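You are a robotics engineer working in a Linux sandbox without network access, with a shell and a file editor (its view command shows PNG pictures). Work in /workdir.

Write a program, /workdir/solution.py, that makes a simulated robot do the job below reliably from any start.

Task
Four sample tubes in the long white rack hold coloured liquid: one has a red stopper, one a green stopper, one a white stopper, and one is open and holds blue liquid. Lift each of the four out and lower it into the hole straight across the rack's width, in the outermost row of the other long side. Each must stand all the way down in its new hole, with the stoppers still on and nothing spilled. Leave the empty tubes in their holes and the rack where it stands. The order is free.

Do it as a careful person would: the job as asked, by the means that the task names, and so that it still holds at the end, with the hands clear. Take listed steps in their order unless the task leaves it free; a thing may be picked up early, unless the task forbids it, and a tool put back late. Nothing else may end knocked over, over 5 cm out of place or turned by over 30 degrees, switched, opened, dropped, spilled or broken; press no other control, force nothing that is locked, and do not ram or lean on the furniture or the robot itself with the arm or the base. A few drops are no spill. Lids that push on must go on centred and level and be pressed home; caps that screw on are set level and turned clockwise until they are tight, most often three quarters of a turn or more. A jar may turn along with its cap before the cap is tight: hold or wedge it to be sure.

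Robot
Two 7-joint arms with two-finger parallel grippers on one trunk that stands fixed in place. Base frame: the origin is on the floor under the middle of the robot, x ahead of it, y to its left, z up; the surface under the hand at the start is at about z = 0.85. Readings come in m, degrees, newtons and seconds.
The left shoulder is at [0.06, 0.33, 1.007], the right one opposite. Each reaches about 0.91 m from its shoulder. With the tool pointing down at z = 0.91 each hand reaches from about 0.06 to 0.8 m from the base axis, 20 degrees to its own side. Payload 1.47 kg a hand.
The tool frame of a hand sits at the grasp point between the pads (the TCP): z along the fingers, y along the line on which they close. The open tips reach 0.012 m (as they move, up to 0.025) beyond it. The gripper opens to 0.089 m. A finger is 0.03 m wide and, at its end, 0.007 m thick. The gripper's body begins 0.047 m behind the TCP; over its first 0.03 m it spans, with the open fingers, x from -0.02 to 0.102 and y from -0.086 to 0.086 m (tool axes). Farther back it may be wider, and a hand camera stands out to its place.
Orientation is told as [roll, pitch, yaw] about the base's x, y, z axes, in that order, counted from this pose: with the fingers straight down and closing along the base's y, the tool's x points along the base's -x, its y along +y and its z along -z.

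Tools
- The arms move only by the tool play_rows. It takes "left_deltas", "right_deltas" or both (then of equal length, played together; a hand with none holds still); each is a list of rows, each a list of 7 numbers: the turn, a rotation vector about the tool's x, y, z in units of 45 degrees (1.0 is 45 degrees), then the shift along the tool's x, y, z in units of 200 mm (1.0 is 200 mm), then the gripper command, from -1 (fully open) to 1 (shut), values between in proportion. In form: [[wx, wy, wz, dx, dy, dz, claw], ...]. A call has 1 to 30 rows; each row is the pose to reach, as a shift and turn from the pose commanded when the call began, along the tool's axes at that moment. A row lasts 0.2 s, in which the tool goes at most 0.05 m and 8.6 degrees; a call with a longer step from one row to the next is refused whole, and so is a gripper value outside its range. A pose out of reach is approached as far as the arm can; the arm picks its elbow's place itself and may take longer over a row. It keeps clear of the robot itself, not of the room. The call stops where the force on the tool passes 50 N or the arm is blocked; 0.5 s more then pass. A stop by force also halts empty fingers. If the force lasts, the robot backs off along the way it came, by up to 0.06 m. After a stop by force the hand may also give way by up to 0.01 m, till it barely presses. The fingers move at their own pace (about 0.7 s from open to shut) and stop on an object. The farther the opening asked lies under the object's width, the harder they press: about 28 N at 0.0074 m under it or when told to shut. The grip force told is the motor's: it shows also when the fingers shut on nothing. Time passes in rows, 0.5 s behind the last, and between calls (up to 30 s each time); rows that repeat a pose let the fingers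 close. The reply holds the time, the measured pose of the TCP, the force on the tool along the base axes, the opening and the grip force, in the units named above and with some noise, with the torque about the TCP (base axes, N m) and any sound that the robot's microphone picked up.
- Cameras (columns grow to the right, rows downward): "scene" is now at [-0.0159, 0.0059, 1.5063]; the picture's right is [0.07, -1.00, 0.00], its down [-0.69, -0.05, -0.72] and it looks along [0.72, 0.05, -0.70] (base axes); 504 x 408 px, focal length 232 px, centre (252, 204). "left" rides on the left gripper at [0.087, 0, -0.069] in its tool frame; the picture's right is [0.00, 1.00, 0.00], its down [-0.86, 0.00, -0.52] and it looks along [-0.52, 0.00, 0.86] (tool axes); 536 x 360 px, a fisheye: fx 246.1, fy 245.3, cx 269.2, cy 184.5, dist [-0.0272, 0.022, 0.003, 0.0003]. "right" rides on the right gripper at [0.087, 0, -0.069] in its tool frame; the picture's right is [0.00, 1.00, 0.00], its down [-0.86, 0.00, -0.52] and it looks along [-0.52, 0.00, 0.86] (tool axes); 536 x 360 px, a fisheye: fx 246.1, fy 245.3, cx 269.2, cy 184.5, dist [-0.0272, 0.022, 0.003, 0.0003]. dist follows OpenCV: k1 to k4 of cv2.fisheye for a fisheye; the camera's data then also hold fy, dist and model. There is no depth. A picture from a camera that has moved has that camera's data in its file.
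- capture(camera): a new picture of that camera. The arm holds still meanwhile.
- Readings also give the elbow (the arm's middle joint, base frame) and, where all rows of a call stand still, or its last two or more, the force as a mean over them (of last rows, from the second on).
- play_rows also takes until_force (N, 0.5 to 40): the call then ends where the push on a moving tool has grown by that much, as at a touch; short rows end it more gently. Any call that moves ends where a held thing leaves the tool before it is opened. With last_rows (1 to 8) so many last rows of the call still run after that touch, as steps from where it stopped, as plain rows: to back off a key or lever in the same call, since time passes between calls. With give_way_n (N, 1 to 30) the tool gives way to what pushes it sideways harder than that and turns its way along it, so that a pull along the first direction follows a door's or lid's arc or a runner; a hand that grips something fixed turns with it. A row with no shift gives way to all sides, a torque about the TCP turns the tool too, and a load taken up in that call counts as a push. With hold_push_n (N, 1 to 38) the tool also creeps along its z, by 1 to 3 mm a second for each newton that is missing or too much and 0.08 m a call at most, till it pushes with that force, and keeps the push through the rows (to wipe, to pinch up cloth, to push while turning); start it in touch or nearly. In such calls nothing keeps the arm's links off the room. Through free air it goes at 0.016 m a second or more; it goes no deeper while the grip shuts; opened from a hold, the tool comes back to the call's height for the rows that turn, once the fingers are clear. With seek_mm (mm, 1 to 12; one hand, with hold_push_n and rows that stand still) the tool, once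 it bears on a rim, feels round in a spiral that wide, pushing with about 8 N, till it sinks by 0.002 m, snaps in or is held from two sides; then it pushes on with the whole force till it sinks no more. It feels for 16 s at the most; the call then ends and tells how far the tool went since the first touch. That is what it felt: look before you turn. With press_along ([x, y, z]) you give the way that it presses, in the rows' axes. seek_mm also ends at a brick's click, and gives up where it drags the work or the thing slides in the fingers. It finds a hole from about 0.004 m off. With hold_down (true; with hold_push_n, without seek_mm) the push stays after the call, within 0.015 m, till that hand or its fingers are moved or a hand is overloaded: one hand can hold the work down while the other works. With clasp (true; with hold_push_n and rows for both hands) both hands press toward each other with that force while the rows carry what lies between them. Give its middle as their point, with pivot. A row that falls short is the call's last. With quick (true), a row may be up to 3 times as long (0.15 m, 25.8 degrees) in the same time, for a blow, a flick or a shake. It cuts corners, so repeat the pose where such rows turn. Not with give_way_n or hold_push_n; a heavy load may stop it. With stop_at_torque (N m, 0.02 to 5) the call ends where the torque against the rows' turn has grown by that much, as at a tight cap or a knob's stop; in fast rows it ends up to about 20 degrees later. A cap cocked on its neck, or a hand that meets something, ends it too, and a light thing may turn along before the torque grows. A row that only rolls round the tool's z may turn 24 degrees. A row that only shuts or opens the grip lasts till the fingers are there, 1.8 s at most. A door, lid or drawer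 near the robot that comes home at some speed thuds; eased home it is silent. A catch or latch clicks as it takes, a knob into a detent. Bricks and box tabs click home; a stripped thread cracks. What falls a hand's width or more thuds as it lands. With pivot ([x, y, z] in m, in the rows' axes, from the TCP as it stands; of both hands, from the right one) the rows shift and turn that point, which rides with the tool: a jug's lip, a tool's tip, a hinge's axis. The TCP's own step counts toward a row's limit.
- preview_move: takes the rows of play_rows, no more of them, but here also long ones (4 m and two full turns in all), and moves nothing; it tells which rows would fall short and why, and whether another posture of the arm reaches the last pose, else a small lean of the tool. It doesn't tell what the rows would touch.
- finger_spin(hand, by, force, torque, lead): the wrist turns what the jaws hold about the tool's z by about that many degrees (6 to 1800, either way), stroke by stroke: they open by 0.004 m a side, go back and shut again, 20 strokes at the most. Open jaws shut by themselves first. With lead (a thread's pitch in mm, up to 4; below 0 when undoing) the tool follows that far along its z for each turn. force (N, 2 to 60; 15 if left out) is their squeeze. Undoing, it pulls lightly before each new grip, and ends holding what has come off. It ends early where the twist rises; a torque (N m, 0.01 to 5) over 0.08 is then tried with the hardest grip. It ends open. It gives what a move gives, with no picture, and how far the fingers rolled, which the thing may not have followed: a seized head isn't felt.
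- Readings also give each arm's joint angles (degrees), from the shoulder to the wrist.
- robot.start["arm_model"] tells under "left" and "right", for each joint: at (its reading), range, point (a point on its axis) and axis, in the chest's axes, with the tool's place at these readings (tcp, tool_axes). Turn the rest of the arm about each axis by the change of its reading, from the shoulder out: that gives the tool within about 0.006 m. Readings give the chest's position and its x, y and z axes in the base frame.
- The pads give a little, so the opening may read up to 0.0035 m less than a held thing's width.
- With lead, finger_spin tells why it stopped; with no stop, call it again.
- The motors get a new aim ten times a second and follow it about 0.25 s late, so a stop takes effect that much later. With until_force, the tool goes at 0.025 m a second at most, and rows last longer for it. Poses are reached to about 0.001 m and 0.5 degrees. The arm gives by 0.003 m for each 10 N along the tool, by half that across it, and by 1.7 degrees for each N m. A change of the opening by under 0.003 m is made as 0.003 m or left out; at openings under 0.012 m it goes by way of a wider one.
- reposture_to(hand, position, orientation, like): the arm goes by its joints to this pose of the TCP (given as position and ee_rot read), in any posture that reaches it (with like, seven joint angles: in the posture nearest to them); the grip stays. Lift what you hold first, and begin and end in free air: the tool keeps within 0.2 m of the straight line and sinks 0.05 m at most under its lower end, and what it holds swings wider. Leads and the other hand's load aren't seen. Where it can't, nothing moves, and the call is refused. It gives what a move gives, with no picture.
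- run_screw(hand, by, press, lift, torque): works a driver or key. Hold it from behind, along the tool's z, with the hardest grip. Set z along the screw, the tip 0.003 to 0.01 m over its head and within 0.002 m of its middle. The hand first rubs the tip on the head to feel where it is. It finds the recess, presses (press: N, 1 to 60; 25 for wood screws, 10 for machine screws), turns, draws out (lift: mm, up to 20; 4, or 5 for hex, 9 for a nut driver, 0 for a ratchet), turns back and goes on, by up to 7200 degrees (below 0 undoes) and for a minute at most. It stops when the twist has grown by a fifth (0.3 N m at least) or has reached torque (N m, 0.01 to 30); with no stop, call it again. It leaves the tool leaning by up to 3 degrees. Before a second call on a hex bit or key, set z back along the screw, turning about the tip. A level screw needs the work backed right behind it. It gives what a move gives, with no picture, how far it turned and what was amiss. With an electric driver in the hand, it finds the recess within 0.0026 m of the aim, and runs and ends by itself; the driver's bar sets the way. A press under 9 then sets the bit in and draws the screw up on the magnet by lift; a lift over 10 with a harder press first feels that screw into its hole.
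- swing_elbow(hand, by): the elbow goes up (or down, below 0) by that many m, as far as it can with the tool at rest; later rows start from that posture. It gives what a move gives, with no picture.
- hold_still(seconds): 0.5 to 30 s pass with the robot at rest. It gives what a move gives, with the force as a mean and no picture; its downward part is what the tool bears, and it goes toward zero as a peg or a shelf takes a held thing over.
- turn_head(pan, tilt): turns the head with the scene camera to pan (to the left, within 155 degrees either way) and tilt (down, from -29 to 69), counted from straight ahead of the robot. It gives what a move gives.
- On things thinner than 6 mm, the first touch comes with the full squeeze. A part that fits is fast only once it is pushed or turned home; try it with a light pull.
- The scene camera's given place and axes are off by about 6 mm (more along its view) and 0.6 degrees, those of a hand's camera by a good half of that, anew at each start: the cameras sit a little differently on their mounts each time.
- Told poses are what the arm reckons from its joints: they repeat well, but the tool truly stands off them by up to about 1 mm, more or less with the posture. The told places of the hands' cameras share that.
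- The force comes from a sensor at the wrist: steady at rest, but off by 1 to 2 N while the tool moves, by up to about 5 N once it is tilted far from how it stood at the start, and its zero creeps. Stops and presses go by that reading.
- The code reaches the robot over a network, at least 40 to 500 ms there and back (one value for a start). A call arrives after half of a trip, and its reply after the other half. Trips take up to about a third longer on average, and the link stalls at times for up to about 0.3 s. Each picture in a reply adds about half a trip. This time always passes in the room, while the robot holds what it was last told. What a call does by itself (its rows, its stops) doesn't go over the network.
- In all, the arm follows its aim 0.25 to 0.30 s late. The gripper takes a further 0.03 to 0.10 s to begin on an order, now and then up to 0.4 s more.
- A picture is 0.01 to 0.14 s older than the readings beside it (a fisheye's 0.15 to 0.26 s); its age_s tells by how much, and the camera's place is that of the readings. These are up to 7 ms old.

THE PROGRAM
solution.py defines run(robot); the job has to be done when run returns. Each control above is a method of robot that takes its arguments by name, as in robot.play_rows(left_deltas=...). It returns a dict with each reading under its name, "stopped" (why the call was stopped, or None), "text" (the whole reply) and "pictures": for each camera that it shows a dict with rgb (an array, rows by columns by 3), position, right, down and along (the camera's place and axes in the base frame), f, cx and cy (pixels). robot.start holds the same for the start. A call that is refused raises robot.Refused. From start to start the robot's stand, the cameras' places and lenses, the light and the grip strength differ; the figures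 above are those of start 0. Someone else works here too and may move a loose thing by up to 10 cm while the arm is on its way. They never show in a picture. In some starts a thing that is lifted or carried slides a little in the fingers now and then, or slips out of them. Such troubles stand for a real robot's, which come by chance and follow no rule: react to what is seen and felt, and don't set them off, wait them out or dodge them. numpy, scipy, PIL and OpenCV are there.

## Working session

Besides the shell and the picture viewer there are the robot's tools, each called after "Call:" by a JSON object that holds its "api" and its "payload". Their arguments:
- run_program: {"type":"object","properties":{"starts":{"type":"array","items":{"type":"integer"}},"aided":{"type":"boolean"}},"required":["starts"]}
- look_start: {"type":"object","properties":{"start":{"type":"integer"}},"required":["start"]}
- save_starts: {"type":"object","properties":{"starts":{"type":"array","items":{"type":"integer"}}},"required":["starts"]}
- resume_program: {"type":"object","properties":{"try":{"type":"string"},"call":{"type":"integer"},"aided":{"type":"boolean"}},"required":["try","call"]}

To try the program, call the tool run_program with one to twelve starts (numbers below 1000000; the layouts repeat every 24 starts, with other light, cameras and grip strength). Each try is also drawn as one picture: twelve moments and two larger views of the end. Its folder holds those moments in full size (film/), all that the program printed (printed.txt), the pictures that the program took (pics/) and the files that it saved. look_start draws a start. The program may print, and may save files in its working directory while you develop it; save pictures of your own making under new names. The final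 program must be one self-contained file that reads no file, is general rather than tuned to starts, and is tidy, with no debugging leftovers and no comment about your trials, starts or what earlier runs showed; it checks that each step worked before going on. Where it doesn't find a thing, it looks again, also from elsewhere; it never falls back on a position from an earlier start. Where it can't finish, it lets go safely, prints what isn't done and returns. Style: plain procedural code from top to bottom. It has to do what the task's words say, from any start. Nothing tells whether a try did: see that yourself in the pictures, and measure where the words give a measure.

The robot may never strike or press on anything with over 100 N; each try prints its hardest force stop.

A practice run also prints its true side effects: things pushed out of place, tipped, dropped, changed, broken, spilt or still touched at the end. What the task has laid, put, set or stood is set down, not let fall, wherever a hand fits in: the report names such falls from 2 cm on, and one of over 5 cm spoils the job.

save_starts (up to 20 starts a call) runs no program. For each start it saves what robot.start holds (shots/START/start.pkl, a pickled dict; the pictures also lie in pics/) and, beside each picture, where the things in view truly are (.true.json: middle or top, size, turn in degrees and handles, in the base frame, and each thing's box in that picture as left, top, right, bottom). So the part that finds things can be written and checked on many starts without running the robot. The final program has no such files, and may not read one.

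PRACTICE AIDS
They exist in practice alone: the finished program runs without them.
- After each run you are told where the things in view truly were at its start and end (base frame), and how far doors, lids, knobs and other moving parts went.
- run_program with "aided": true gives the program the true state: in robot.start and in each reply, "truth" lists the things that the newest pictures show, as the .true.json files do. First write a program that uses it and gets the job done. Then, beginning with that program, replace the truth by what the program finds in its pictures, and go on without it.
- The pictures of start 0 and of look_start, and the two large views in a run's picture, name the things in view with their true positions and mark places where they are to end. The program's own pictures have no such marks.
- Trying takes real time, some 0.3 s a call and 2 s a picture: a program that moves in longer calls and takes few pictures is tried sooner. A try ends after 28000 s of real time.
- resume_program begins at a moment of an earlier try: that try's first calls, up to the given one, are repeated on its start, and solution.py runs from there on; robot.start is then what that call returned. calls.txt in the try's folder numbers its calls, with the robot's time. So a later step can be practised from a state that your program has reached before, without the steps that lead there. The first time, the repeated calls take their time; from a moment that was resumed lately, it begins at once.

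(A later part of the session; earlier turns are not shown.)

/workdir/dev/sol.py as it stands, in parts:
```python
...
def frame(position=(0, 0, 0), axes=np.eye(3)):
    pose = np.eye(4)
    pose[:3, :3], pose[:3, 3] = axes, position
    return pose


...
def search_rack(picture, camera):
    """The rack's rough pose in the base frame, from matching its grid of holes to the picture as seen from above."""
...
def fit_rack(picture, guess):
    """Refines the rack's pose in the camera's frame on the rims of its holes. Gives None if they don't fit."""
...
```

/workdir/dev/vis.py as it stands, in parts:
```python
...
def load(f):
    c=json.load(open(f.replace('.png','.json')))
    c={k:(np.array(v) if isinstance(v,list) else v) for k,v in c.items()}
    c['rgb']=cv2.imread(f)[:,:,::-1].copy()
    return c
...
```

Call:
{"api": "run_program", "payload": {"starts": [2001,3114,4227,5340,6453,7566,8679,9792,10905,12018,13131,14244]}}

```text
start 2001: the program ran to its end; ended at 209 s after 107 calls; force stops 0; side effects: none; picture: runs/040_start2001/film.png
truly, at the start (base frame, m): sample tube middle [0.496, -0.057, 0.937], turned -90.0 degrees; white rack front row hole 15 top [0.432, -0.057, 0.887], turned -90.0 degrees; sample tube middle [0.496, -0.011, 0.937], turned -90.0 degrees; white rack front row hole 12 top [0.432, -0.011, 0.887], turned -90.0 degrees; sample tube middle [0.496, 0.035, 0.937], turned -90.0 degrees; white rack front row hole 9 top [0.431, 0.034, 0.887], turned -90.0 degrees; sample tube middle [0.496, 0.081, 0.937], turned -90.0 degrees; white rack front row hole 6 top [0.431, 0.08, 0.887], turned -90.0 degrees; tube stopper middle [0.496, -0.01, 0.989], turned -90.0 degrees; tube stopper middle [0.496, 0.036,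 0.989], turned -90.0 degrees; tube stopper middle [0.496, 0.081, 0.989], turned -90.0 degrees; glass test tube middle [0.432, 0.156, 0.937], turned -90.0 degrees; glass test tube middle [0.432, 0.141, 0.937], turned -90.0 degrees; glass test tube middle [0.432, 0.126, 0.937], turned -90.0 degrees; glass test tube middle [0.453, 0.156, 0.937], turned -90.0 degrees; glass test tube middle [0.475, 0.156, 0.937], turned -90.0 degrees
truly, at the end (base frame, m): sample tube middle [0.43, -0.057, 0.937], turned -90.0 degrees; white rack front row hole 15 top [0.431, -0.057, 0.887], turned -90.0 degrees; sample tube middle [0.43, -0.011, 0.937], turned -90.0 degrees; white rack front row hole 12 top [0.431, -0.011, 0.887], turned -90.0 degrees; sample tube middle [0.43, 0.034, 0.937], turned -90.0 degrees; white rack front row hole 9 top [0.431, 0.034, 0.887], turned -90.0 degrees; sample tube middle [0.43, 0.08, 0.937], turned -109.0 degrees; white rack front row hole 6 top [0.431, 0.08, 0.887], turned -90.0 degrees; blank tube middle [0.472, 0.476, 0.905], turned -90.0 degrees; glass test tube middle [0.431, 0.157, 0.937], turned -90.0 degrees; controller power switch middle [0.487, -0.494, 0.913], turned to -9.0 degrees (shut -9.0, open 9.0); glass test tube middle [0.453, 0.156, 0.937], turned -90.0 degrees; glass test tube middle [0.431, 0.141, 0.937], turned -90.0 degrees; glass test tube middle [0.499, 0.474, 0.905], turned -90.0 degrees; tube stopper middle [0.429, 0.08, 0.989], turned -109.0 degrees; glass test tube middle [0.474, 0.157, 0.937], turned -90.0 degrees
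truly, parts that move: controller power switch turns from -9 (shut) to 9 (open) degrees: -9 at the start, -9 to -9 on the way, -9 at the end
All four tubes stand in their new holes.

start 3114: the program ran to its end; ended at 242 s after 107 calls; force stops 0; side effects: none; picture: runs/040_start3114/film.png
truly, at the start (base frame, m): sample tube middle [0.496, -0.107, 0.937], turned -90.0 degrees; white rack front row hole 15 top [0.432, -0.107, 0.887], turned -90.0 degrees; sample tube middle [0.496, -0.061, 0.937], turned -90.0 degrees; white rack front row hole 12 top [0.432, -0.061, 0.887], turned -90.0 degrees; sample tube middle [0.496, -0.015, 0.937], turned -90.0 degrees; white rack front row hole 9 top [0.431, -0.016, 0.887], turned -90.0 degrees; sample tube middle [0.496, 0.031, 0.937], turned -90.0 degrees; white rack front row hole 6 top [0.431, 0.03, 0.887], turned -90.0 degrees; glass test tube middle [0.432, 0.106, 0.937], turned -90.0 degrees; glass test tube middle [0.432, 0.091, 0.937], turned -90.0 degrees; glass test tube middle [0.453, 0.106, 0.937], turned -90.0 degrees; glass test tube middle [0.432, 0.076, 0.937], turned -90.0 degrees; tube stopper middle [0.496, 0.031, 0.989], turned -90.0 degrees; glass test tube middle [0.475, 0.106, 0.937], turned -90.0 degrees; glass test tube middle [0.497, 0.106, 0.937], turned -90.0 degrees; glass test tube middle [0.497, 0.091, 0.937], turned -90.0 degrees
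truly, at the end (base frame, m): sample tube middle [0.431, -0.107, 0.937], turned -78.0 degrees; white rack front row hole 15 top [0.432, -0.107, 0.887], turned -90.0 degrees; sample tube middle [0.432, -0.062, 0.937], turned -90.0 degrees; white rack front row hole 12 top [0.432, -0.061, 0.887], turned -90.0 degrees; sample tube middle [0.431, -0.015, 0.937], turned -90.0 degrees; white rack front row hole 9 top [0.431, -0.016, 0.887], turned -90.0 degrees; sample tube middle [0.431, 0.03, 0.937], turned -90.0 degrees; white rack front row hole 6 top [0.431, 0.03, 0.887], turned -90.0 degrees; blank tube middle [0.472, 0.426, 0.905], turned -90.0 degrees; glass test tube middle [0.473, 0.451, 0.905], turned -90.0 degrees; glass test tube middle [0.499, 0.424, 0.905], turned -90.0 degrees; glass test tube middle [0.473, 0.477, 0.905], turned -90.0 degrees; glass test tube middle [0.499, 0.451, 0.905], turned -90.0 degrees; glass test tube middle [0.497, 0.477, 0.905], turned -90.0 degrees; glass test tube middle [0.499, 0.503, 0.905], turned -90.0 degrees; controller power switch middle [0.487, -0.544, 0.913], turned to -9.0 degrees (shut -9.0, open 9.0)
truly, parts that move: controller power switch turns from -9 (shut) to 9 (open) degrees: -9 at the start, -9 to -9 on the way, -9 at the end
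All four tubes stand in their new holes.

start 4227: the program ran to its end; ended at 230 s after 107 calls; force stops 0; side effects: none; picture: runs/040_start4227/film.png
truly, at the start (base frame, m): sample tube middle [0.496, -0.057, 0.937], turned -90.0 degrees; white rack front row hole 15 top [0.432, -0.057, 0.887], turned -90.0 degrees; sample tube middle [0.496, -0.011, 0.937], turned -90.0 degrees; white rack front row hole 12 top [0.432, -0.011, 0.887], turned -90.0 degrees; sample tube middle [0.496, 0.035, 0.937], turned -90.0 degrees; white rack front row hole 9 top [0.431, 0.034, 0.887], turned -90.0 degrees; sample tube middle [0.496, 0.081, 0.937], turned -90.0 degrees; white rack front row hole 6 top [0.431, 0.08, 0.887], turned -90.0 degrees; tube stopper middle [0.496, 0.081, 0.989], turned -90.0 degrees; glass test tube middle [0.432, 0.156, 0.937], turned -90.0 degrees; glass test tube middle [0.432, 0.141, 0.937], turned -90.0 degrees; glass test tube middle [0.432, 0.126, 0.937], turned -90.0 degrees; glass test tube middle [0.453, 0.156, 0.937], turned -90.0 degrees; tube stopper middle [0.496, 0.036, 0.989], turned -90.0 degrees; glass test tube middle [0.475, 0.156, 0.937], turned -90.0 degrees; tube stopper middle [0.496, -0.01, 0.989], turned -90.0 degrees
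truly, at the end (base frame, m): sample tube middle [0.43, -0.057, 0.937], turned -89.0 degrees; white rack front row hole 15 top [0.431, -0.057, 0.887], turned -90.0 degrees; sample tube middle [0.432, -0.012, 0.937], turned -90.0 degrees; white rack front row hole 12 top [0.431, -0.011, 0.887], turned -90.0 degrees; sample tube middle [0.432, 0.034, 0.937], turned -90.0 degrees; white rack front row hole 9 top [0.431, 0.034, 0.887], turned -90.0 degrees; sample tube middle [0.431, 0.079, 0.937], turned -90.0 degrees; white rack front row hole 6 top [0.431, 0.08, 0.887], turned -90.0 degrees; glass test tube middle [0.432, 0.156, 0.937], turned -90.0 degrees; blank tube middle [0.472, 0.476, 0.905], turned -90.0 degrees; controller power switch middle [0.487, -0.494, 0.913], turned to -9.0 degrees (shut -9.0, open 9.0); glass test tube middle [0.453, 0.156, 0.937], turned -90.0 degrees; glass test tube middle [0.432, 0.141, 0.937], turned -90.0 degrees; tube stopper middle [0.429, 0.079, 0.989], turned -90.0 degrees; glass test tube middle [0.499, 0.474, 0.905], turned -90.0 degrees; glass test tube middle [0.475, 0.156, 0.937], turned -90.0 degrees
truly, parts that move: controller power switch turns from -9 (shut) to 9 (open) degrees: -9 at the start, -9 to -9 on the way, -9 at the end
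All four tubes stand in their new holes.

start 5340: the program ran to its end; ended at 216 s after 107 calls; force stops 0; side effects: none; picture: runs/040_start5340/film.png
truly, at the start (base frame, m): sample tube middle [0.496, -0.057, 0.937], turned -90.0 degrees; white rack front row hole 15 top [0.432, -0.057, 0.887], turned -90.0 degrees; sample tube middle [0.496, -0.011, 0.937], turned -90.0 degrees; white rack front row hole 12 top [0.432, -0.011, 0.887], turned -90.0 degrees; sample tube middle [0.496, 0.035, 0.937], turned -90.0 degrees; white rack front row hole 9 top [0.431, 0.034, 0.887], turned -90.0 degrees; sample tube middle [0.496, 0.081, 0.937], turned -90.0 degrees; white rack front row hole 6 top [0.431, 0.08, 0.887], turned -90.0 degrees; tube stopper middle [0.496, -0.01, 0.989], turned -90.0 degrees; glass test tube middle [0.432, 0.156, 0.937], turned -90.0 degrees; glass test tube middle [0.432, 0.141, 0.937], turned -90.0 degrees; tube stopper middle [0.496, 0.081, 0.989], turned -90.0 degrees; glass test tube middle [0.432, 0.126, 0.937], turned -90.0 degrees; glass test tube middle [0.453, 0.156, 0.937], turned -90.0 degrees; glass test tube middle [0.475, 0.156, 0.937], turned -90.0 degrees; tube stopper middle [0.496, 0.036, 0.989], turned -90.0 degrees
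truly, at the end (base frame, m): sample tube middle [0.431, -0.057, 0.937], turned -89.0 degrees; white rack front row hole 15 top [0.432, -0.057, 0.887], turned -90.0 degrees; sample tube middle [0.431, -0.012, 0.937], turned -90.0 degrees; white rack front row hole 12 top [0.432, -0.011, 0.887], turned -90.0 degrees; sample tube middle [0.431, 0.035, 0.937], turned -90.0 degrees; white rack front row hole 9 top [0.431, 0.034, 0.887], turned -90.0 degrees; sample tube middle [0.431, 0.08, 0.937], turned -90.0 degrees; white rack front row hole 6 top [0.431, 0.08, 0.887], turned -90.0 degrees; blank tube middle [0.472, 0.476, 0.905], turned -90.0 degrees; glass test tube middle [0.432, 0.156, 0.937], turned -90.0 degrees; controller power switch middle [0.487, -0.494, 0.913], turned to -9.0 degrees (shut -9.0, open 9.0); glass test tube middle [0.453, 0.156, 0.937], turned -90.0 degrees; glass test tube middle [0.432, 0.141, 0.937], turned -90.0 degrees; tube stopper middle [0.429, 0.079, 0.989], turned -90.0 degrees; glass test tube middle [0.499, 0.474, 0.905], turned -90.0 degrees; glass test tube middle [0.475, 0.156, 0.937], turned -90.0 degrees
truly, parts that move: controller power switch turns from -9 (shut) to 9 (open) degrees: -9 at the start, -9 to -9 on the way, -9 at the end
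All four tubes stand in their new holes.

start 6453: the program ran to its end; ended at 218 s after 112 calls; force stops 0; side effects: none; picture: runs/040_start6453/film.png
truly, at the start (base frame, m): sample tube middle [0.496, -0.107, 0.937], turned -90.0 degrees; white rack front row hole 15 top [0.432, -0.107, 0.887], turned -90.0 degrees; sample tube middle [0.496, -0.061, 0.937], turned -90.0 degrees; white rack front row hole 12 top [0.432, -0.061, 0.887], turned -90.0 degrees; sample tube middle [0.496, -0.015, 0.937], turned -90.0 degrees; white rack front row hole 9 top [0.431, -0.016, 0.887], turned -90.0 degrees; sample tube middle [0.496, 0.031, 0.937], turned -90.0 degrees; white rack front row hole 6 top [0.431, 0.03, 0.887], turned -90.0 degrees; tube stopper middle [0.496, -0.06, 0.989], turned -90.0 degrees; tube stopper middle [0.496, 0.031, 0.989], turned -90.0 degrees; glass test tube middle [0.432, 0.106, 0.937], turned -90.0 degrees; glass test tube middle [0.432, 0.091, 0.937], turned -90.0 degrees; glass test tube middle [0.453, 0.106, 0.937], turned -90.0 degrees; glass test tube middle [0.432, 0.076, 0.937], turned -90.0 degrees; glass test tube middle [0.475, 0.106, 0.937], turned -90.0 degrees; tube stopper middle [0.496, -0.014, 0.989], turned -90.0 degrees
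truly, at the end (base frame, m): sample tube middle [0.43, -0.107, 0.937], turned -90.0 degrees; white rack front row hole 15 top [0.431, -0.107, 0.887], turned -90.0 degrees; sample tube middle [0.432, -0.062, 0.937], turned -90.0 degrees; white rack front row hole 12 top [0.431, -0.061, 0.887], turned -90.0 degrees; sample tube middle [0.431, -0.016, 0.937], turned -108.0 degrees; white rack front row hole 9 top [0.431, -0.016, 0.887], turned -90.0 degrees; sample tube middle [0.43, 0.029, 0.937], turned -90.0 degrees; white rack front row hole 6 top [0.431, 0.03, 0.887], turned -90.0 degrees; blank tube middle [0.472, 0.426, 0.905], turned -90.0 degrees; glass test tube middle [0.473, 0.451, 0.905], turned -90.0 degrees; glass test tube middle [0.499, 0.424, 0.905], turned -90.0 degrees; glass test tube middle [0.473, 0.477, 0.905], turned -90.0 degrees; glass test tube middle [0.499, 0.451, 0.905], turned -90.0 degrees; glass test tube middle [0.497, 0.477, 0.905], turned -90.0 degrees; glass test tube middle [0.499, 0.503, 0.905], turned -90.0 degrees; controller power switch middle [0.487, -0.544, 0.913], turned to -9.0 degrees (shut -9.0, open 9.0)
truly, parts that move: controller power switch turns from -9 (shut) to 9 (open) degrees: -9 at the start, -9 to -9 on the way, -9 at the end
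All four tubes stand in their new holes.

start 7566: the program ran to its end; ended at 213 s after 107 calls; force stops 0; side effects: none; picture: runs/040_start7566/film.png
truly, at the start (base frame, m): sample tube middle [0.496, -0.057, 0.937], turned -90.0 degrees; white rack front row hole 15 top [0.432, -0.057, 0.887], turned -90.0 degrees; sample tube middle [0.496, -0.011, 0.937], turned -90.0 degrees; white rack front row hole 12 top [0.432, -0.011, 0.887], turned -90.0 degrees; sample tube middle [0.496, 0.035, 0.937], turned -90.0 degrees; white rack front row hole 9 top [0.431, 0.034, 0.887], turned -90.0 degrees; sample tube middle [0.496, 0.081, 0.937], turned -90.0 degrees; white rack front row hole 6 top [0.431, 0.08, 0.887], turned -90.0 degrees; tube stopper middle [0.496, -0.01, 0.989], turned -90.0 degrees; tube stopper middle [0.496, 0.081, 0.989], turned -90.0 degrees; tube stopper middle [0.496, 0.036, 0.989], turned -90.0 degrees; glass test tube middle [0.432, 0.141, 0.937], turned -90.0 degrees; glass test tube middle [0.432, 0.126, 0.937], turned -90.0 degrees; glass test tube middle [0.432, 0.156, 0.937], turned -90.0 degrees; glass test tube middle [0.453, 0.156, 0.937], turned -90.0 degrees; glass test tube middle [0.475, 0.156, 0.937], turned -90.0 degrees
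truly, at the end (base frame, m): sample tube middle [0.431, -0.057, 0.937], turned -70.0 degrees; white rack front row hole 15 top [0.432, -0.057, 0.887], turned -90.0 degrees; sample tube middle [0.432, -0.012, 0.937], turned -90.0 degrees; white rack front row hole 12 top [0.431, -0.011, 0.887], turned -90.0 degrees; sample tube middle [0.431, 0.034, 0.937], turned -90.0 degrees; white rack front row hole 9 top [0.431, 0.034, 0.887], turned -90.0 degrees; sample tube middle [0.432, 0.079, 0.937], turned -90.0 degrees; white rack front row hole 6 top [0.431, 0.08, 0.887], turned -90.0 degrees; glass test tube middle [0.432, 0.156, 0.937], turned -90.0 degrees; blank tube middle [0.472, 0.476, 0.905], turned -90.0 degrees; controller power switch middle [0.487, -0.494, 0.913], turned to -9.0 degrees (shut -9.0, open 9.0); glass test tube middle [0.453, 0.156, 0.937], turned -90.0 degrees; glass test tube middle [0.432, 0.141, 0.937], turned -90.0 degrees; glass test tube middle [0.473, 0.501, 0.905], turned -90.0 degrees; glass test tube middle [0.499, 0.474, 0.905], turned -90.0 degrees; tube stopper middle [0.433, 0.079, 0.989], turned -90.0 degrees
truly, parts that move: controller power switch turns from -9 (shut) to 9 (open) degrees: -9 at the start, -9 to -9 on the way, -9 at the end
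All four tubes stand in their new holes.

start 8679: the program ran to its end; ended at 282 s after 107 calls; force stops 0; side effects: none; picture: runs/040_start8679/film.png
truly, at the start (base frame, m): sample tube middle [0.496, -0.157, 0.937], turned -90.0 degrees; white rack front row hole 15 top [0.432, -0.157, 0.887], turned -90.0 degrees; sample tube middle [0.496, -0.111, 0.937], turned -90.0 degrees; white rack front row hole 12 top [0.432, -0.111, 0.887], turned -90.0 degrees; sample tube middle [0.496, -0.065, 0.937], turned -90.0 degrees; white rack front row hole 9 top [0.431, -0.066, 0.887], turned -90.0 degrees; sample tube middle [0.496, -0.019, 0.937], turned -90.0 degrees; white rack front row hole 6 top [0.431, -0.02, 0.887], turned -90.0 degrees; tube stopper middle [0.496, -0.019, 0.989], turned -90.0 degrees; glass test tube middle [0.432, 0.056, 0.937], turned -90.0 degrees; glass test tube middle [0.432, 0.041, 0.937], turned -90.0 degrees; glass test tube middle [0.453, 0.056, 0.937], turned -90.0 degrees; glass test tube middle [0.432, 0.026, 0.937], turned -90.0 degrees; glass test tube middle [0.475, 0.056, 0.937], turned -90.0 degrees; glass test tube middle [0.497, 0.056, 0.937], turned -90.0 degrees; tube stopper middle [0.496, -0.064, 0.989], turned -90.0 degrees
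truly, at the end (base frame, m): sample tube middle [0.431, -0.159, 0.937], turned -88.0 degrees; white rack front row hole 15 top [0.432, -0.158, 0.887], turned -89.0 degrees; sample tube middle [0.432, -0.112, 0.937], turned -91.0 degrees; white rack front row hole 12 top [0.431, -0.113, 0.887], turned -89.0 degrees; sample tube middle [0.431, -0.067, 0.937], turned -91.0 degrees; white rack front row hole 9 top [0.431, -0.067, 0.887], turned -89.0 degrees; sample tube middle [0.43, -0.021, 0.937], turned -90.0 degrees; white rack front row hole 6 top [0.43, -0.021, 0.887], turned -89.0 degrees; blank tube middle [0.472, 0.376, 0.905], turned -90.0 degrees; glass test tube middle [0.473, 0.401, 0.905], turned -90.0 degrees; tube stopper middle [0.433, -0.112, 0.989], turned -91.0 degrees; glass test tube middle [0.473, 0.427, 0.905], turned -90.0 degrees; glass test tube middle [0.499, 0.374, 0.905], turned -90.0 degrees; glass test tube middle [0.499, 0.401, 0.905], turned -90.0 degrees; glass test tube middle [0.497, 0.427, 0.905], turned -90.0 degrees; glass test tube middle [0.499, 0.453, 0.905], turned -90.0 degrees
All four tubes stand in their new holes.

start 9792: the program ran to its end; ended at 222 s after 107 calls; force stops 0; side effects: none; picture: runs/040_start9792/film.png
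truly, at the start (base frame, m): sample tube middle [0.496, -0.057, 0.937], turned -90.0 degrees; white rack front row hole 15 top [0.432, -0.057, 0.887], turned -90.0 degrees; sample tube middle [0.496, -0.011, 0.937], turned -90.0 degrees; white rack front row hole 12 top [0.432, -0.011, 0.887], turned -90.0 degrees; sample tube middle [0.496, 0.035, 0.937], turned -90.0 degrees; white rack front row hole 9 top [0.431, 0.034, 0.887], turned -90.0 degrees; sample tube middle [0.496, 0.081, 0.937], turned -90.0 degrees; white rack front row hole 6 top [0.431, 0.08, 0.887], turned -90.0 degrees; tube stopper middle [0.496, 0.081, 0.989], turned -90.0 degrees; glass test tube middle [0.432, 0.141, 0.937], turned -90.0 degrees; glass test tube middle [0.432, 0.156, 0.937], turned -90.0 degrees; glass test tube middle [0.432, 0.126, 0.937], turned -90.0 degrees; tube stopper middle [0.496, 0.036, 0.989], turned -90.0 degrees; glass test tube middle [0.453, 0.156, 0.937], turned -90.0 degrees; glass test tube middle [0.475, 0.156, 0.937], turned -90.0 degrees; glass test tube middle [0.497, 0.141, 0.937], turned -90.0 degrees
truly, at the end (base frame, m): sample tube middle [0.431, -0.057, 0.937], turned -89.0 degrees; white rack front row hole 15 top [0.432, -0.057, 0.887], turned -90.0 degrees; sample tube middle [0.431, -0.012, 0.937], turned -90.0 degrees; white rack front row hole 12 top [0.432, -0.011, 0.887], turned -90.0 degrees; sample tube middle [0.432, 0.034, 0.937], turned -90.0 degrees; white rack front row hole 9 top [0.431, 0.034, 0.887], turned -90.0 degrees; sample tube middle [0.431, 0.079, 0.937], turned -90.0 degrees; white rack front row hole 6 top [0.431, 0.08, 0.887], turned -90.0 degrees; glass test tube middle [0.432, 0.156, 0.937], turned -90.0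 degrees; blank tube middle [0.472, 0.476, 0.905], turned -90.0 degrees; controller power switch middle [0.487, -0.494, 0.913], turned to -9.0 degrees (shut -9.0, open 9.0); glass test tube middle [0.453, 0.156, 0.937], turned -90.0 degrees; glass test tube middle [0.432, 0.141, 0.937], turned -90.0 degrees; tube stopper middle [0.429, 0.079, 0.989], turned -90.0 degrees; glass test tube middle [0.499, 0.474, 0.905], turned -90.0 degrees; glass test tube middle [0.475, 0.156, 0.937], turned -90.0 degrees
truly, parts that move: controller power switch turns from -9 (shut) to 9 (open) degrees: -9 at the start, -9 to -9 on the way, -9 at the end
All four tubes stand in their new holes.

start 10905: the program ran to its end; ended at 245 s after 107 calls; force stops 0; side effects: none; picture: runs/040_start10905/film.png
truly, at the start (base frame, m): sample tube middle [0.496, -0.057, 0.937], turned -90.0 degrees; white rack front row hole 15 top [0.432, -0.057, 0.887], turned -90.0 degrees; sample tube middle [0.496, -0.011, 0.937], turned -90.0 degrees; white rack front row hole 12 top [0.432, -0.011, 0.887], turned -90.0 degrees; sample tube middle [0.496, 0.035, 0.937], turned -90.0 degrees; white rack front row hole 9 top [0.431, 0.034, 0.887], turned -90.0 degrees; sample tube middle [0.496, 0.081, 0.937], turned -90.0 degrees; white rack front row hole 6 top [0.431, 0.08, 0.887], turned -90.0 degrees; tube stopper middle [0.496, -0.01, 0.989], turned -90.0 degrees; tube stopper middle [0.496, 0.081, 0.989], turned -90.0 degrees; glass test tube middle [0.432, 0.156, 0.937], turned -90.0 degrees; glass test tube middle [0.453, 0.156, 0.937], turned -90.0 degrees; glass test tube middle [0.432, 0.141, 0.937], turned -90.0 degrees; glass test tube middle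 [0.475, 0.156, 0.937], turned -90.0 degrees; glass test tube middle [0.432, 0.126, 0.937], turned -90.0 degrees; glass test tube middle [0.497, 0.156, 0.937], turned -90.0 degrees
truly, at the end (base frame, m): sample tube middle [0.431, -0.057, 0.937], turned -90.0 degrees; white rack front row hole 15 top [0.432, -0.057, 0.887], turned -90.0 degrees; sample tube middle [0.431, -0.012, 0.937], turned -90.0 degrees; white rack front row hole 12 top [0.432, -0.011, 0.887], turned -90.0 degrees; sample tube middle [0.431, 0.034, 0.937], turned -90.0 degrees; white rack front row hole 9 top [0.431, 0.034, 0.887], turned -90.0 degrees; sample tube middle [0.431, 0.079, 0.937], turned -90.0 degrees; white rack front row hole 6 top [0.431, 0.08, 0.887], turned -90.0 degrees; glass test tube middle [0.432, 0.156, 0.937], turned -90.0 degrees; blank tube middle [0.472, 0.476, 0.905], turned -90.0 degrees; controller power switch middle [0.487, -0.494, 0.913], turned to -9.0 degrees (shut -9.0, open 9.0); glass test tube middle [0.453, 0.156, 0.937], turned -90.0 degrees; glass test tube middle [0.432, 0.141, 0.937], turned -90.0 degrees; glass test tube middle [0.473, 0.501, 0.905], turned -90.0 degrees; glass test tube middle [0.499, 0.474, 0.905], turned -90.0 degrees; tube stopper middle [0.429, 0.078, 0.989], turned -90.0 degrees
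truly, parts that move: controller power switch turns from -9 (shut) to 9 (open) degrees: -9 at the start, -9 to -9 on the way, -9 at the end
All four tubes stand in their new holes.

start 12018: the program ran to its end; ended at 251 s after 107 calls; force stops 0; side effects: none; picture: runs/040_start12018/film.png
truly, at the start (base frame, m): sample tube middle [0.496, -0.107, 0.937], turned -90.0 degrees; white rack front row hole 15 top [0.432, -0.107, 0.887], turned -90.0 degrees; sample tube middle [0.496, -0.061, 0.937], turned -90.0 degrees; white rack front row hole 12 top [0.432, -0.061, 0.887], turned -90.0 degrees; sample tube middle [0.496, -0.015, 0.937], turned -90.0 degrees; white rack front row hole 9 top [0.431, -0.016, 0.887], turned -90.0 degrees; sample tube middle [0.496, 0.031, 0.937], turned -90.0 degrees; white rack front row hole 6 top [0.431, 0.03, 0.887], turned -90.0 degrees; glass test tube middle [0.432, 0.106, 0.937], turned -90.0 degrees; tube stopper middle [0.496, 0.031, 0.989], turned -90.0 degrees; glass test tube middle [0.432, 0.091, 0.937], turned -90.0 degrees; glass test tube middle [0.432, 0.076, 0.937], turned -90.0 degrees; glass test tube middle [0.453, 0.106, 0.937], turned -90.0 degrees; glass test tube middle [0.475, 0.106, 0.937], turned -90.0 degrees; tube stopper middle [0.496, -0.014, 0.989], turned -90.0 degrees; glass test tube middle [0.497, 0.106, 0.937], turned -90.0 degrees
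truly, at the end (base frame, m): sample tube middle [0.431, -0.106, 0.937], turned -90.0 degrees; white rack front row hole 15 top [0.432, -0.107, 0.887], turned -90.0 degrees; sample tube middle [0.432, -0.062, 0.937], turned -90.0 degrees; white rack front row hole 12 top [0.432, -0.061, 0.887], turned -90.0 degrees; sample tube middle [0.431, -0.015, 0.937], turned -90.0 degrees; white rack front row hole 9 top [0.431, -0.016, 0.887], turned -90.0 degrees; sample tube middle [0.431, 0.03, 0.937], turned -90.0 degrees; white rack front row hole 6 top [0.431, 0.03, 0.887], turned -90.0 degrees; blank tube middle [0.472, 0.426, 0.905], turned -90.0 degrees; glass test tube middle [0.473, 0.451, 0.905], turned -90.0 degrees; glass test tube middle [0.499, 0.424, 0.905], turned -90.0 degrees; glass test tube middle [0.473, 0.477, 0.905], turned -90.0 degrees; glass test tube middle [0.499, 0.451, 0.905], turned -90.0 degrees; glass test tube middle [0.497, 0.477, 0.905], turned -90.0 degrees; glass test tube middle [0.499, 0.503, 0.905], turned -90.0 degrees; controller power switch middle [0.487, -0.544, 0.913], turned to -9.0 degrees (shut -9.0, open 9.0)
truly, parts that move: controller power switch turns from -9 (shut) to 9 (open) degrees: -9 at the start, -9 to -9 on the way, -9 at the end
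All four tubes stand in their new holes.

start 13131: the program ran to its end; ended at 252 s after 107 calls; force stops 0; side effects: none; picture: runs/040_start13131/film.png
truly, at the start (base frame, m): sample tube middle [0.496, -0.057, 0.937], turned -90.0 degrees; white rack front row hole 15 top [0.432, -0.057, 0.887], turned -90.0 degrees; sample tube middle [0.496, -0.011, 0.937], turned -90.0 degrees; white rack front row hole 12 top [0.432, -0.011, 0.887], turned -90.0 degrees; sample tube middle [0.496, 0.035, 0.937], turned -90.0 degrees; white rack front row hole 9 top [0.431, 0.034, 0.887], turned -90.0 degrees; sample tube middle [0.496, 0.081, 0.937], turned -90.0 degrees; white rack front row hole 6 top [0.431, 0.08, 0.887], turned -90.0 degrees; tube stopper middle [0.496, -0.01, 0.989], turned -90.0 degrees; tube stopper middle [0.496, 0.081, 0.989], turned -90.0 degrees; tube stopper middle [0.496, 0.036, 0.989], turned -90.0 degrees; glass test tube middle [0.432, 0.141, 0.937], turned -90.0 degrees; glass test tube middle [0.432, 0.156, 0.937], turned -90.0 degrees; glass test tube middle [0.432, 0.126, 0.937], turned -90.0 degrees; glass test tube middle [0.453, 0.156, 0.937], turned -90.0 degrees; glass test tube middle [0.475, 0.156, 0.937], turned -90.0 degrees
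truly, at the end (base frame, m): sample tube middle [0.426, -0.059, 0.937], turned -91.0 degrees; white rack front row hole 15 top [0.427, -0.059, 0.887], turned -91.0 degrees; sample tube middle [0.427, -0.014, 0.937], turned -90.0 degrees; white rack front row hole 12 top [0.428, -0.013, 0.887], turned -91.0 degrees; sample tube middle [0.428, 0.032, 0.937], turned -107.0 degrees; white rack front row hole 9 top [0.428, 0.033, 0.887], turned -91.0 degrees; sample tube middle [0.429, 0.079, 0.937], turned -106.0 degrees; white rack front row hole 6 top [0.429, 0.078, 0.887], turned -91.0 degrees; blank tube middle [0.472, 0.476, 0.905], turned -90.0 degrees; glass test tube middle [0.43, 0.154, 0.937], turned -91.0 degrees; controller power switch middle [0.487, -0.494, 0.913], turned to -9.0 degrees (shut -9.0, open 9.0); glass test tube middle [0.452, 0.154, 0.937], turned -91.0 degrees; glass test tube middle [0.43, 0.139, 0.937], turned -91.0 degrees; tube stopper middle [0.428, 0.08, 0.989], turned -106.0 degrees; glass test tube middle [0.499, 0.474, 0.905], turned -90.0 degrees; glass test tube middle [0.473, 0.153, 0.937], turned -91.0 degrees
truly, parts that move: controller power switch turns from -9 (shut) to 9 (open) degrees: -9 at the start, -9 to -9 on the way, -9 at the end
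All four tubes stand in their new holes.

start 14244: the program ran to its end; ended at 221 s after 107 calls; force stops 0; side effects: none; picture: runs/040_start14244/film.png
truly, at the start (base frame, m): sample tube middle [0.496, -0.057, 0.937], turned -90.0 degrees; white rack front row hole 15 top [0.432, -0.057, 0.887], turned -90.0 degrees; sample tube middle [0.496, -0.011, 0.937], turned -90.0 degrees; white rack front row hole 12 top [0.432, -0.011, 0.887], turned -90.0 degrees; sample tube middle [0.496, 0.035, 0.937], turned -90.0 degrees; white rack front row hole 9 top [0.431, 0.034, 0.887], turned -90.0 degrees; sample tube middle [0.496, 0.081, 0.937], turned -90.0 degrees; white rack front row hole 6 top [0.431, 0.08, 0.887], turned -90.0 degrees; tube stopper middle [0.496, -0.01, 0.989], turned -90.0 degrees; tube stopper middle [0.496, 0.081, 0.989], turned -90.0 degrees; glass test tube middle [0.432, 0.156, 0.937], turned -90.0 degrees; glass test tube middle [0.432, 0.141, 0.937], turned -90.0 degrees; tube stopper middle [0.496, 0.036, 0.989], turned -90.0 degrees; glass test tube middle [0.432, 0.126, 0.937], turned -90.0 degrees; glass test tube middle [0.453, 0.156, 0.937], turned -90.0 degrees; glass test tube middle [0.475, 0.156, 0.937], turned -90.0 degrees
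truly, at the end (base frame, m): sample tube middle [0.431, -0.057, 0.937], turned -89.0 degrees; white rack front row hole 15 top [0.432, -0.057, 0.887], turned -90.0 degrees; sample tube middle [0.431, -0.012, 0.937], turned -90.0 degrees; white rack front row hole 12 top [0.432, -0.011, 0.887], turned -90.0 degrees; sample tube middle [0.431, 0.034, 0.937], turned -90.0 degrees; white rack front row hole 9 top [0.431, 0.034, 0.887], turned -90.0 degrees; sample tube middle [0.431, 0.079, 0.937], turned -90.0 degrees; white rack front row hole 6 top [0.431, 0.08, 0.887], turned -90.0 degrees; glass test tube middle [0.432, 0.156, 0.937], turned -90.0 degrees; blank tube middle [0.472, 0.476, 0.905], turned -90.0 degrees; controller power switch middle [0.487, -0.494, 0.913], turned to -9.0 degrees (shut -9.0, open 9.0); glass test tube middle [0.453, 0.156, 0.937], turned -90.0 degrees; glass test tube middle [0.432, 0.141, 0.937], turned -90.0 degrees; glass test tube middle [0.473, 0.501, 0.905], turned -90.0 degrees; tube stopper middle [0.429, 0.079, 0.989], turned -90.0 degrees; glass test tube middle [0.499, 0.474, 0.905], turned -90.0 degrees
truly, parts that move: controller power switch turns from -9 (shut) to 9 (open) degrees: -9 at the start, -9 to -9 on the way, -9 at the end
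All four tubes stand in their new holes.
```

```bash
cd /workdir; ls runs/040_start13131 runs/040_start13131/pics | head -20; cut -c1-200 runs/040_start13131/calls.txt | grep -n -i -E "seek|hold_push|stopp" | head -20; head -5 runs/040_start13131/calls.txt | cut -c1-300
```

```text
runs/040_start13131:
calls.txt
film
film.png
pics
printed.txt
solution.py

runs/040_start13131/pics:
000_left.json
000_left.png
000_right.json
000_right.png
000_scene.json
000_scene.png
001_left.json
001_left.png
008_left.json
008_left.png
010_left.json
1 0.2 s capture
2 4.1 s play_rows
3 6.0 s play_rows
4 9.6 s reposture_to
5 11.6 s play_rows
```

View /workdir/runs/040_start13131/film.png

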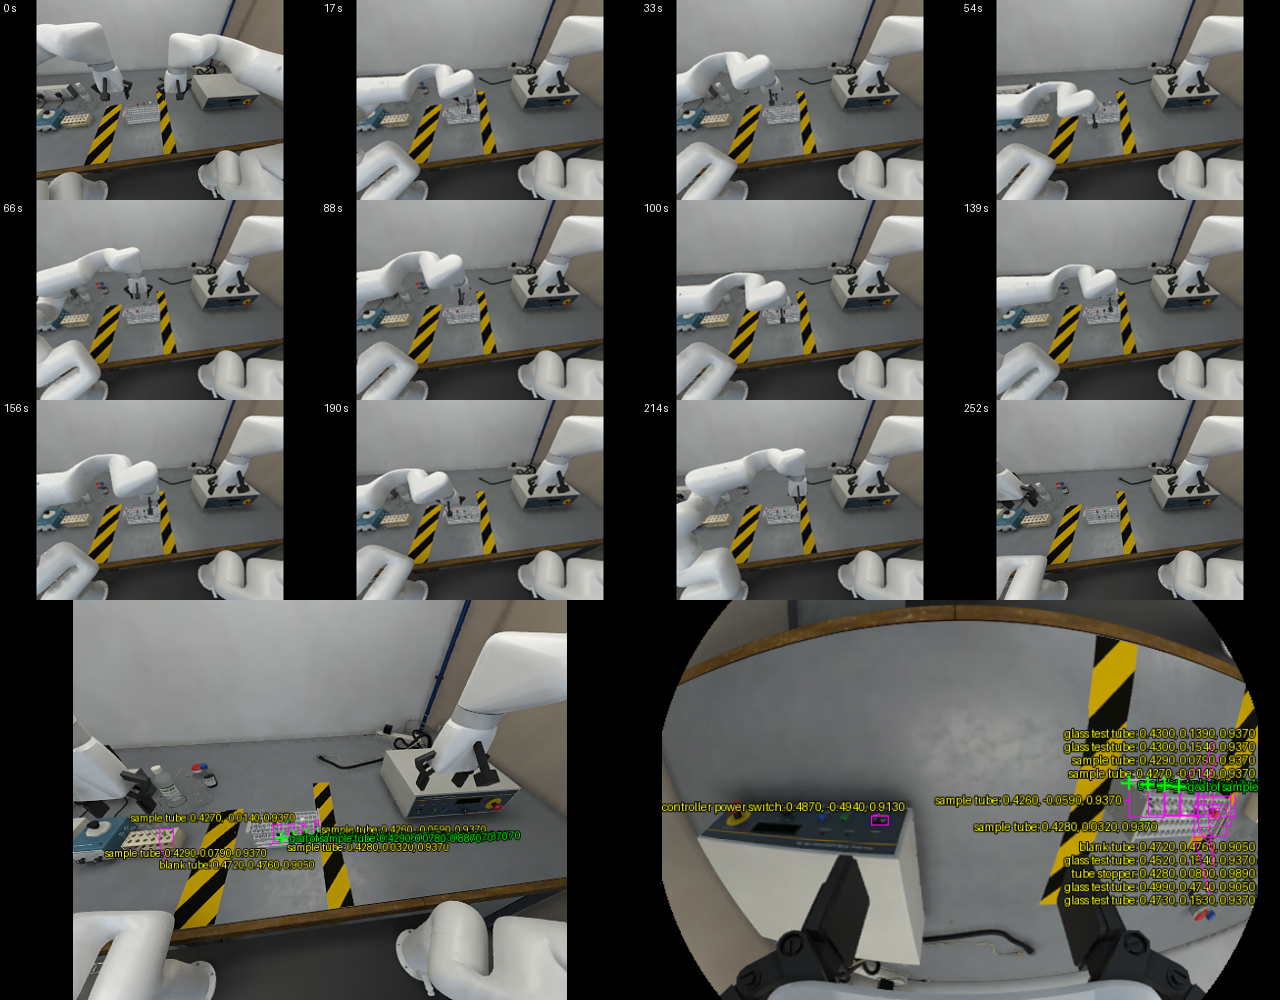

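```bash
cd /workdir; cat dev/sol.py dev/tail.py > solution.py
```

```text
(no output)
```

Call:
{"api": "run_program", "payload": {"starts": [13131,8679], "aided": true}}

```text
start 13131: the program ran to its end; ended at 241 s after 107 calls; force stops 0; side effects: none; picture: runs/041_start13131/film.png
truly, at the start (base frame, m): sample tube middle [0.496, -0.057, 0.937], turned -90.0 degrees; white rack front row hole 15 top [0.432, -0.057, 0.887], turned -90.0 degrees; sample tube middle [0.496, -0.011, 0.937], turned -90.0 degrees; white rack front row hole 12 top [0.432, -0.011, 0.887], turned -90.0 degrees; sample tube middle [0.496, 0.035, 0.937], turned -90.0 degrees; white rack front row hole 9 top [0.431, 0.034, 0.887], turned -90.0 degrees; sample tube middle [0.496, 0.081, 0.937], turned -90.0 degrees; white rack front row hole 6 top [0.431, 0.08, 0.887], turned -90.0 degrees; tube stopper middle [0.496, -0.01, 0.989], turned -90.0 degrees; tube stopper middle [0.496, 0.081, 0.989], turned -90.0 degrees; tube stopper middle [0.496, 0.036, 0.989], turned -90.0 degrees; glass test tube middle [0.432, 0.141, 0.937], turned -90.0 degrees; glass test tube middle [0.432, 0.156, 0.937], turned -90.0 degrees; glass test tube middle [0.432, 0.126, 0.937], turned -90.0 degrees; glass test tube middle [0.453, 0.156, 0.937], turned -90.0 degrees; glass test tube middle [0.475, 0.156, 0.937], turned -90.0 degrees
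truly, at the end (base frame, m): sample tube middle [0.431, -0.057, 0.937], turned -89.0 degrees; white rack front row hole 15 top [0.432, -0.057, 0.887], turned -90.0 degrees; sample tube middle [0.432, -0.012, 0.937], turned -90.0 degrees; white rack front row hole 12 top [0.432, -0.011, 0.887], turned -90.0 degrees; sample tube middle [0.432, 0.035, 0.937], turned -90.0 degrees; white rack front row hole 9 top [0.431, 0.034, 0.887], turned -90.0 degrees; sample tube middle [0.431, 0.079, 0.937], turned -90.0 degrees; white rack front row hole 6 top [0.431, 0.08, 0.887], turned -90.0 degrees; blank tube middle [0.472, 0.476, 0.905], turned -90.0 degrees; glass test tube middle [0.432, 0.156, 0.937], turned -90.0 degrees; controller power switch middle [0.487, -0.494, 0.913], turned to -9.0 degrees (shut -9.0, open 9.0); glass test tube middle [0.453, 0.156, 0.937], turned -90.0 degrees; glass test tube middle [0.432, 0.141, 0.937], turned -90.0 degrees; glass test tube middle [0.499, 0.474, 0.905], turned -90.0 degrees; tube stopper middle [0.429, 0.079, 0.989], turned -90.0 degrees; glass test tube middle [0.475, 0.156, 0.937], turned -90.0 degrees
truly, parts that move: controller power switch turns from -9 (shut) to 9 (open) degrees: -9 at the start, -9 to -9 on the way, -9 at the end
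All four tubes stand in their new holes.

start 8679: the program ran to its end; ended at 276 s after 107 calls; force stops 0; side effects: none; picture: runs/041_start8679/film.png
truly, at the start (base frame, m): sample tube middle [0.496, -0.157, 0.937], turned -90.0 degrees; white rack front row hole 15 top [0.432, -0.157, 0.887], turned -90.0 degrees; sample tube middle [0.496, -0.111, 0.937], turned -90.0 degrees; white rack front row hole 12 top [0.432, -0.111, 0.887], turned -90.0 degrees; sample tube middle [0.496, -0.065, 0.937], turned -90.0 degrees; white rack front row hole 9 top [0.431, -0.066, 0.887], turned -90.0 degrees; sample tube middle [0.496, -0.019, 0.937], turned -90.0 degrees; white rack front row hole 6 top [0.431, -0.02, 0.887], turned -90.0 degrees; tube stopper middle [0.496, -0.019, 0.989], turned -90.0 degrees; glass test tube middle [0.432, 0.056, 0.937], turned -90.0 degrees; glass test tube middle [0.432, 0.041, 0.937], turned -90.0 degrees; glass test tube middle [0.453, 0.056, 0.937], turned -90.0 degrees; glass test tube middle [0.432, 0.026, 0.937], turned -90.0 degrees; glass test tube middle [0.475, 0.056, 0.937], turned -90.0 degrees; glass test tube middle [0.497, 0.056, 0.937], turned -90.0 degrees; tube stopper middle [0.496, -0.064, 0.989], turned -90.0 degrees
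truly, at the end (base frame, m): sample tube middle [0.431, -0.157, 0.937], turned -89.0 degrees; white rack front row hole 15 top [0.432, -0.157, 0.887], turned -90.0 degrees; sample tube middle [0.431, -0.112, 0.937], turned -90.0 degrees; white rack front row hole 12 top [0.432, -0.111, 0.887], turned -90.0 degrees; sample tube middle [0.431, -0.066, 0.937], turned -90.0 degrees; white rack front row hole 9 top [0.431, -0.066, 0.887], turned -90.0 degrees; sample tube middle [0.431, -0.02, 0.937], turned -90.0 degrees; white rack front row hole 6 top [0.431, -0.02, 0.887], turned -90.0 degrees; blank tube middle [0.472, 0.376, 0.905], turned -90.0 degrees; glass test tube middle [0.473, 0.401, 0.905], turned -90.0 degrees; tube stopper middle [0.43, -0.112, 0.989], turned -90.0 degrees; glass test tube middle [0.473, 0.427, 0.905], turned -90.0 degrees; glass test tube middle [0.499, 0.374, 0.905], turned -90.0 degrees; glass test tube middle [0.499, 0.401, 0.905], turned -90.0 degrees; glass test tube middle [0.497, 0.427, 0.905], turned -90.0 degrees; glass test tube middle [0.499, 0.453, 0.905], turned -90.0 degrees
All four tubes stand in their new holes.
```

```bash
cd /workdir; cp dev/sol.py solution.py; cat runs/040_start13131/pics/008_left.json | head -c 900; echo; cat > dev/u25.py <<'E'
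import sys,glob,json,numpy as np,cv2
sys.path.insert(0,'/workdir/dev')
import importlib.util
sp=importlib.util.spec_from_file_location('sol','/workdir/dev/sol.py'); S=importlib.util.module_from_spec(sp); sp.loader.exec_module(S)
from scipy.spatial.transform import Rotation
np.set_printoptions(precision=1,suppress=True,linewidth=200)
run=sys.argv[1]
calls={int(l.split()[0]):float(l.split()[1]) for l in open(run+'/calls.txt')}
rack=None
for f in sorted(glob.glob(run+'/pics/*_left.json')+glob.glob(run+'/pics/*_right.json')):
    n=int(f.split('/')[-1][:3])
    if n==0: continue
    p=json.load(open(f)); p['rgb']=cv2.imread(f[:-4]+'png')[...,::-1].copy()
    cam=S.frame(p['position'],np.array([p['right'],p['down'],p['along']]).T)
    seen=None if rack is None else S.fit_rack(p,np.linalg.inv(cam)@rack)
    if seen is None: seen=S.fit_rack(p,np.linalg.inv(cam)@S.search_rack(p,cam))
    if seen is None: print(n,'none'); continue
    rack=cam@seen
    print(n,calls.get(n),'prev call %.1f s'%(calls[n-1]-calls.get(n-2,0)) if n>1 else '','cam',cam[:3,3]*1e3,'rack',rack[:3,3]*1e3,'yaw %.2f'%Rotation.from_matrix(rack[:3,:3]).as_rotvec(degrees=True)[2])
E
cd /workdir && python3 dev/u25.py runs/040_start13131
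```

```text
{"position": [0.3886, 0.049, 1.1494], "right": [0.0015, 1.0, 0.0025], "down": [0.8563, -0.0025, 0.5164], "along": [0.5164, 0.0013, -0.8563], "f": 246.1, "cx": 269.2, "cy": 184.5, "fy": 245.3, "dist": [-0.0272, 0.022, 0.003, 0.0003], "model": "fisheye", "age_s": 0.216}
1 0.2  cam [ 277.8  144.  1255.1] rack [465.1  49.  951.1] yaw 0.18
8 14.6 prev call 2.3 s cam [ 388.6   49.  1149.4] rack [465.4  49.3 951.7] yaw 0.21
10 17.0 prev call 2.1 s cam [ 344.9   98.7 1077.1] rack [465.4  49.2 952. ] yaw 0.23
13 23.9 prev call 0.3 s cam [ 345.9   -1.2 1078.1] rack [464.9  49.3 952.3] yaw 0.19
15 26.1 prev call 0.3 s cam [ 366.5   80.1 1074.1] rack [465.3  49.2 952.1] yaw 0.26
18 35.6 prev call 6.7 s cam [ 366.8   80.1 1005.5] rack [465.4  49.1 952.3] yaw 0.24
20 38.2 prev call 0.3 s cam [ 366.7   80.1 1005.5] rack [465.3  49.1 952.3] yaw 0.24
24 54.1 prev call 6.4 s cam [ 302.6   80.  1136.5] rack [465.6  49.2 952. ] yaw 0.15
27 61.4 prev call 0.3 s cam [ 302.3   79.6 1098.4] rack [465.4  49.1 951.8] yaw 0.20
35 73.3 prev call 0.3 s cam [ 302.5   79.1 1005.5] rack [465.2  49.1 952.3] yaw 0.23
40 81.3 prev call 2.8 s cam [ 387.1   49.1 1151.2] rack [465.3  49.3 951.5] yaw 0.20
42 90.7 prev call 6.7 s cam [ 343.9   99.  1077.7] rack [465.6  49.1 952. ] yaw 0.27
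45 93.7 prev call 2.4 s cam [ 344.1   -1.  1077.3] rack [465.2  49.2 951.9] yaw 0.18
47 99.8 prev call 3.2 s cam [ 367.3   35.2 1074.2] rack [465.   49.3 952.4] yaw 0.22
50 125.1 prev call 24.7 s cam [ 367.1   34.8 1005.2] rack [465.1  49.3 952.4] yaw 0.23
52 129.4 prev call 1.9 s cam [ 367.5   34.3 1004.6] rack [465.3  49.2 952.3] yaw 0.22
56 134.5 prev call 2.4 s cam [ 302.4   34.7 1135.5] rack [465.2  49.  951.8] yaw 0.18
59 138.9 prev call 0.3 s cam [ 302.    34.5 1097.8] rack [465.2  49.  952.3] yaw 0.21
63 146.2 prev call 0.2 s cam [ 302.5   33.8 1062.9] rack [465.3  49.1 952.3] yaw 0.23
66 156.1 prev call 6.8 s cam [ 299.    32.  1002.4] rack [462.9  47.  952.4] yaw -0.98
71 168.9 prev call 3.3 s cam [ 383.2   48.6 1150.8] rack [462.3  46.7 951.7] yaw -1.01
73 180.2 prev call 6.1 s cam [ 341.6   99.5 1077.2] rack [462.7  46.5 952.1] yaw -0.98
75 182.5 prev call 0.3 s cam [ 339.5   -0.6 1077.3] rack [462.5  46.7 952.3] yaw -1.03
78 187.2 prev call 2.0 s cam [ 362.7  -11.4 1075. ] rack [462.2  46.9 952.2] yaw -0.98
80 189.9 prev call 2.4 s cam [ 363.4  -11.4 1005.9] rack [462.5  46.7 952.6] yaw -1.01
82 192.2 prev call 2.1 s cam [ 363.4  -11.4 1006. ] rack [462.4  46.7 952.7] yaw -1.02
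87 201.6 prev call 0.3 s cam [ 298.1  -10.7 1136.6] rack [462.3  46.9 951.9] yaw -1.01
89 208.7 prev call 0.3 s cam [ 298.1  -10.6 1099.2] rack [462.2  46.7 952.2] yaw -1.02
96 230.5 prev call 6.5 s cam [ 298.4  -11.5 1005.4] rack [462.4  46.9 952.3] yaw -1.02
100 240.3 prev call 2.2 s cam [ 383.    48.4 1151.5] rack [462.4  46.5 951.6] yaw -1.05
102 242.6 prev call 2.0 s cam [ 341.8   99.9 1078. ] rack [462.7  46.8 951.9] yaw -1.03
105 247.5 prev call 0.4 s cam [ 340.2   -1.  1078.5] rack [462.3  46.8 952.4] yaw -1.04
107 251.8 prev call 0.3 s cam [ 404.3  -58.7 1126.3] rack [462.5  46.9 951.9] yaw -0.99Traceback (most recent call last):
  File "/workdir/dev/u25.py", line 19, in <module>
    print(n,calls.get(n),'prev call %.1f s'%(calls[n-1]-calls.get(n-2,0)) if n>1 else '','cam',cam[:3,3]*1e3,'rack',rack[:3,3]*1e3,'yaw %.2f'%Rotation.from_matrix(rack[:3,:3]).as_rotvec(degrees=True)[2])
                                             ~~~~~^^^^^
KeyError: 108
```

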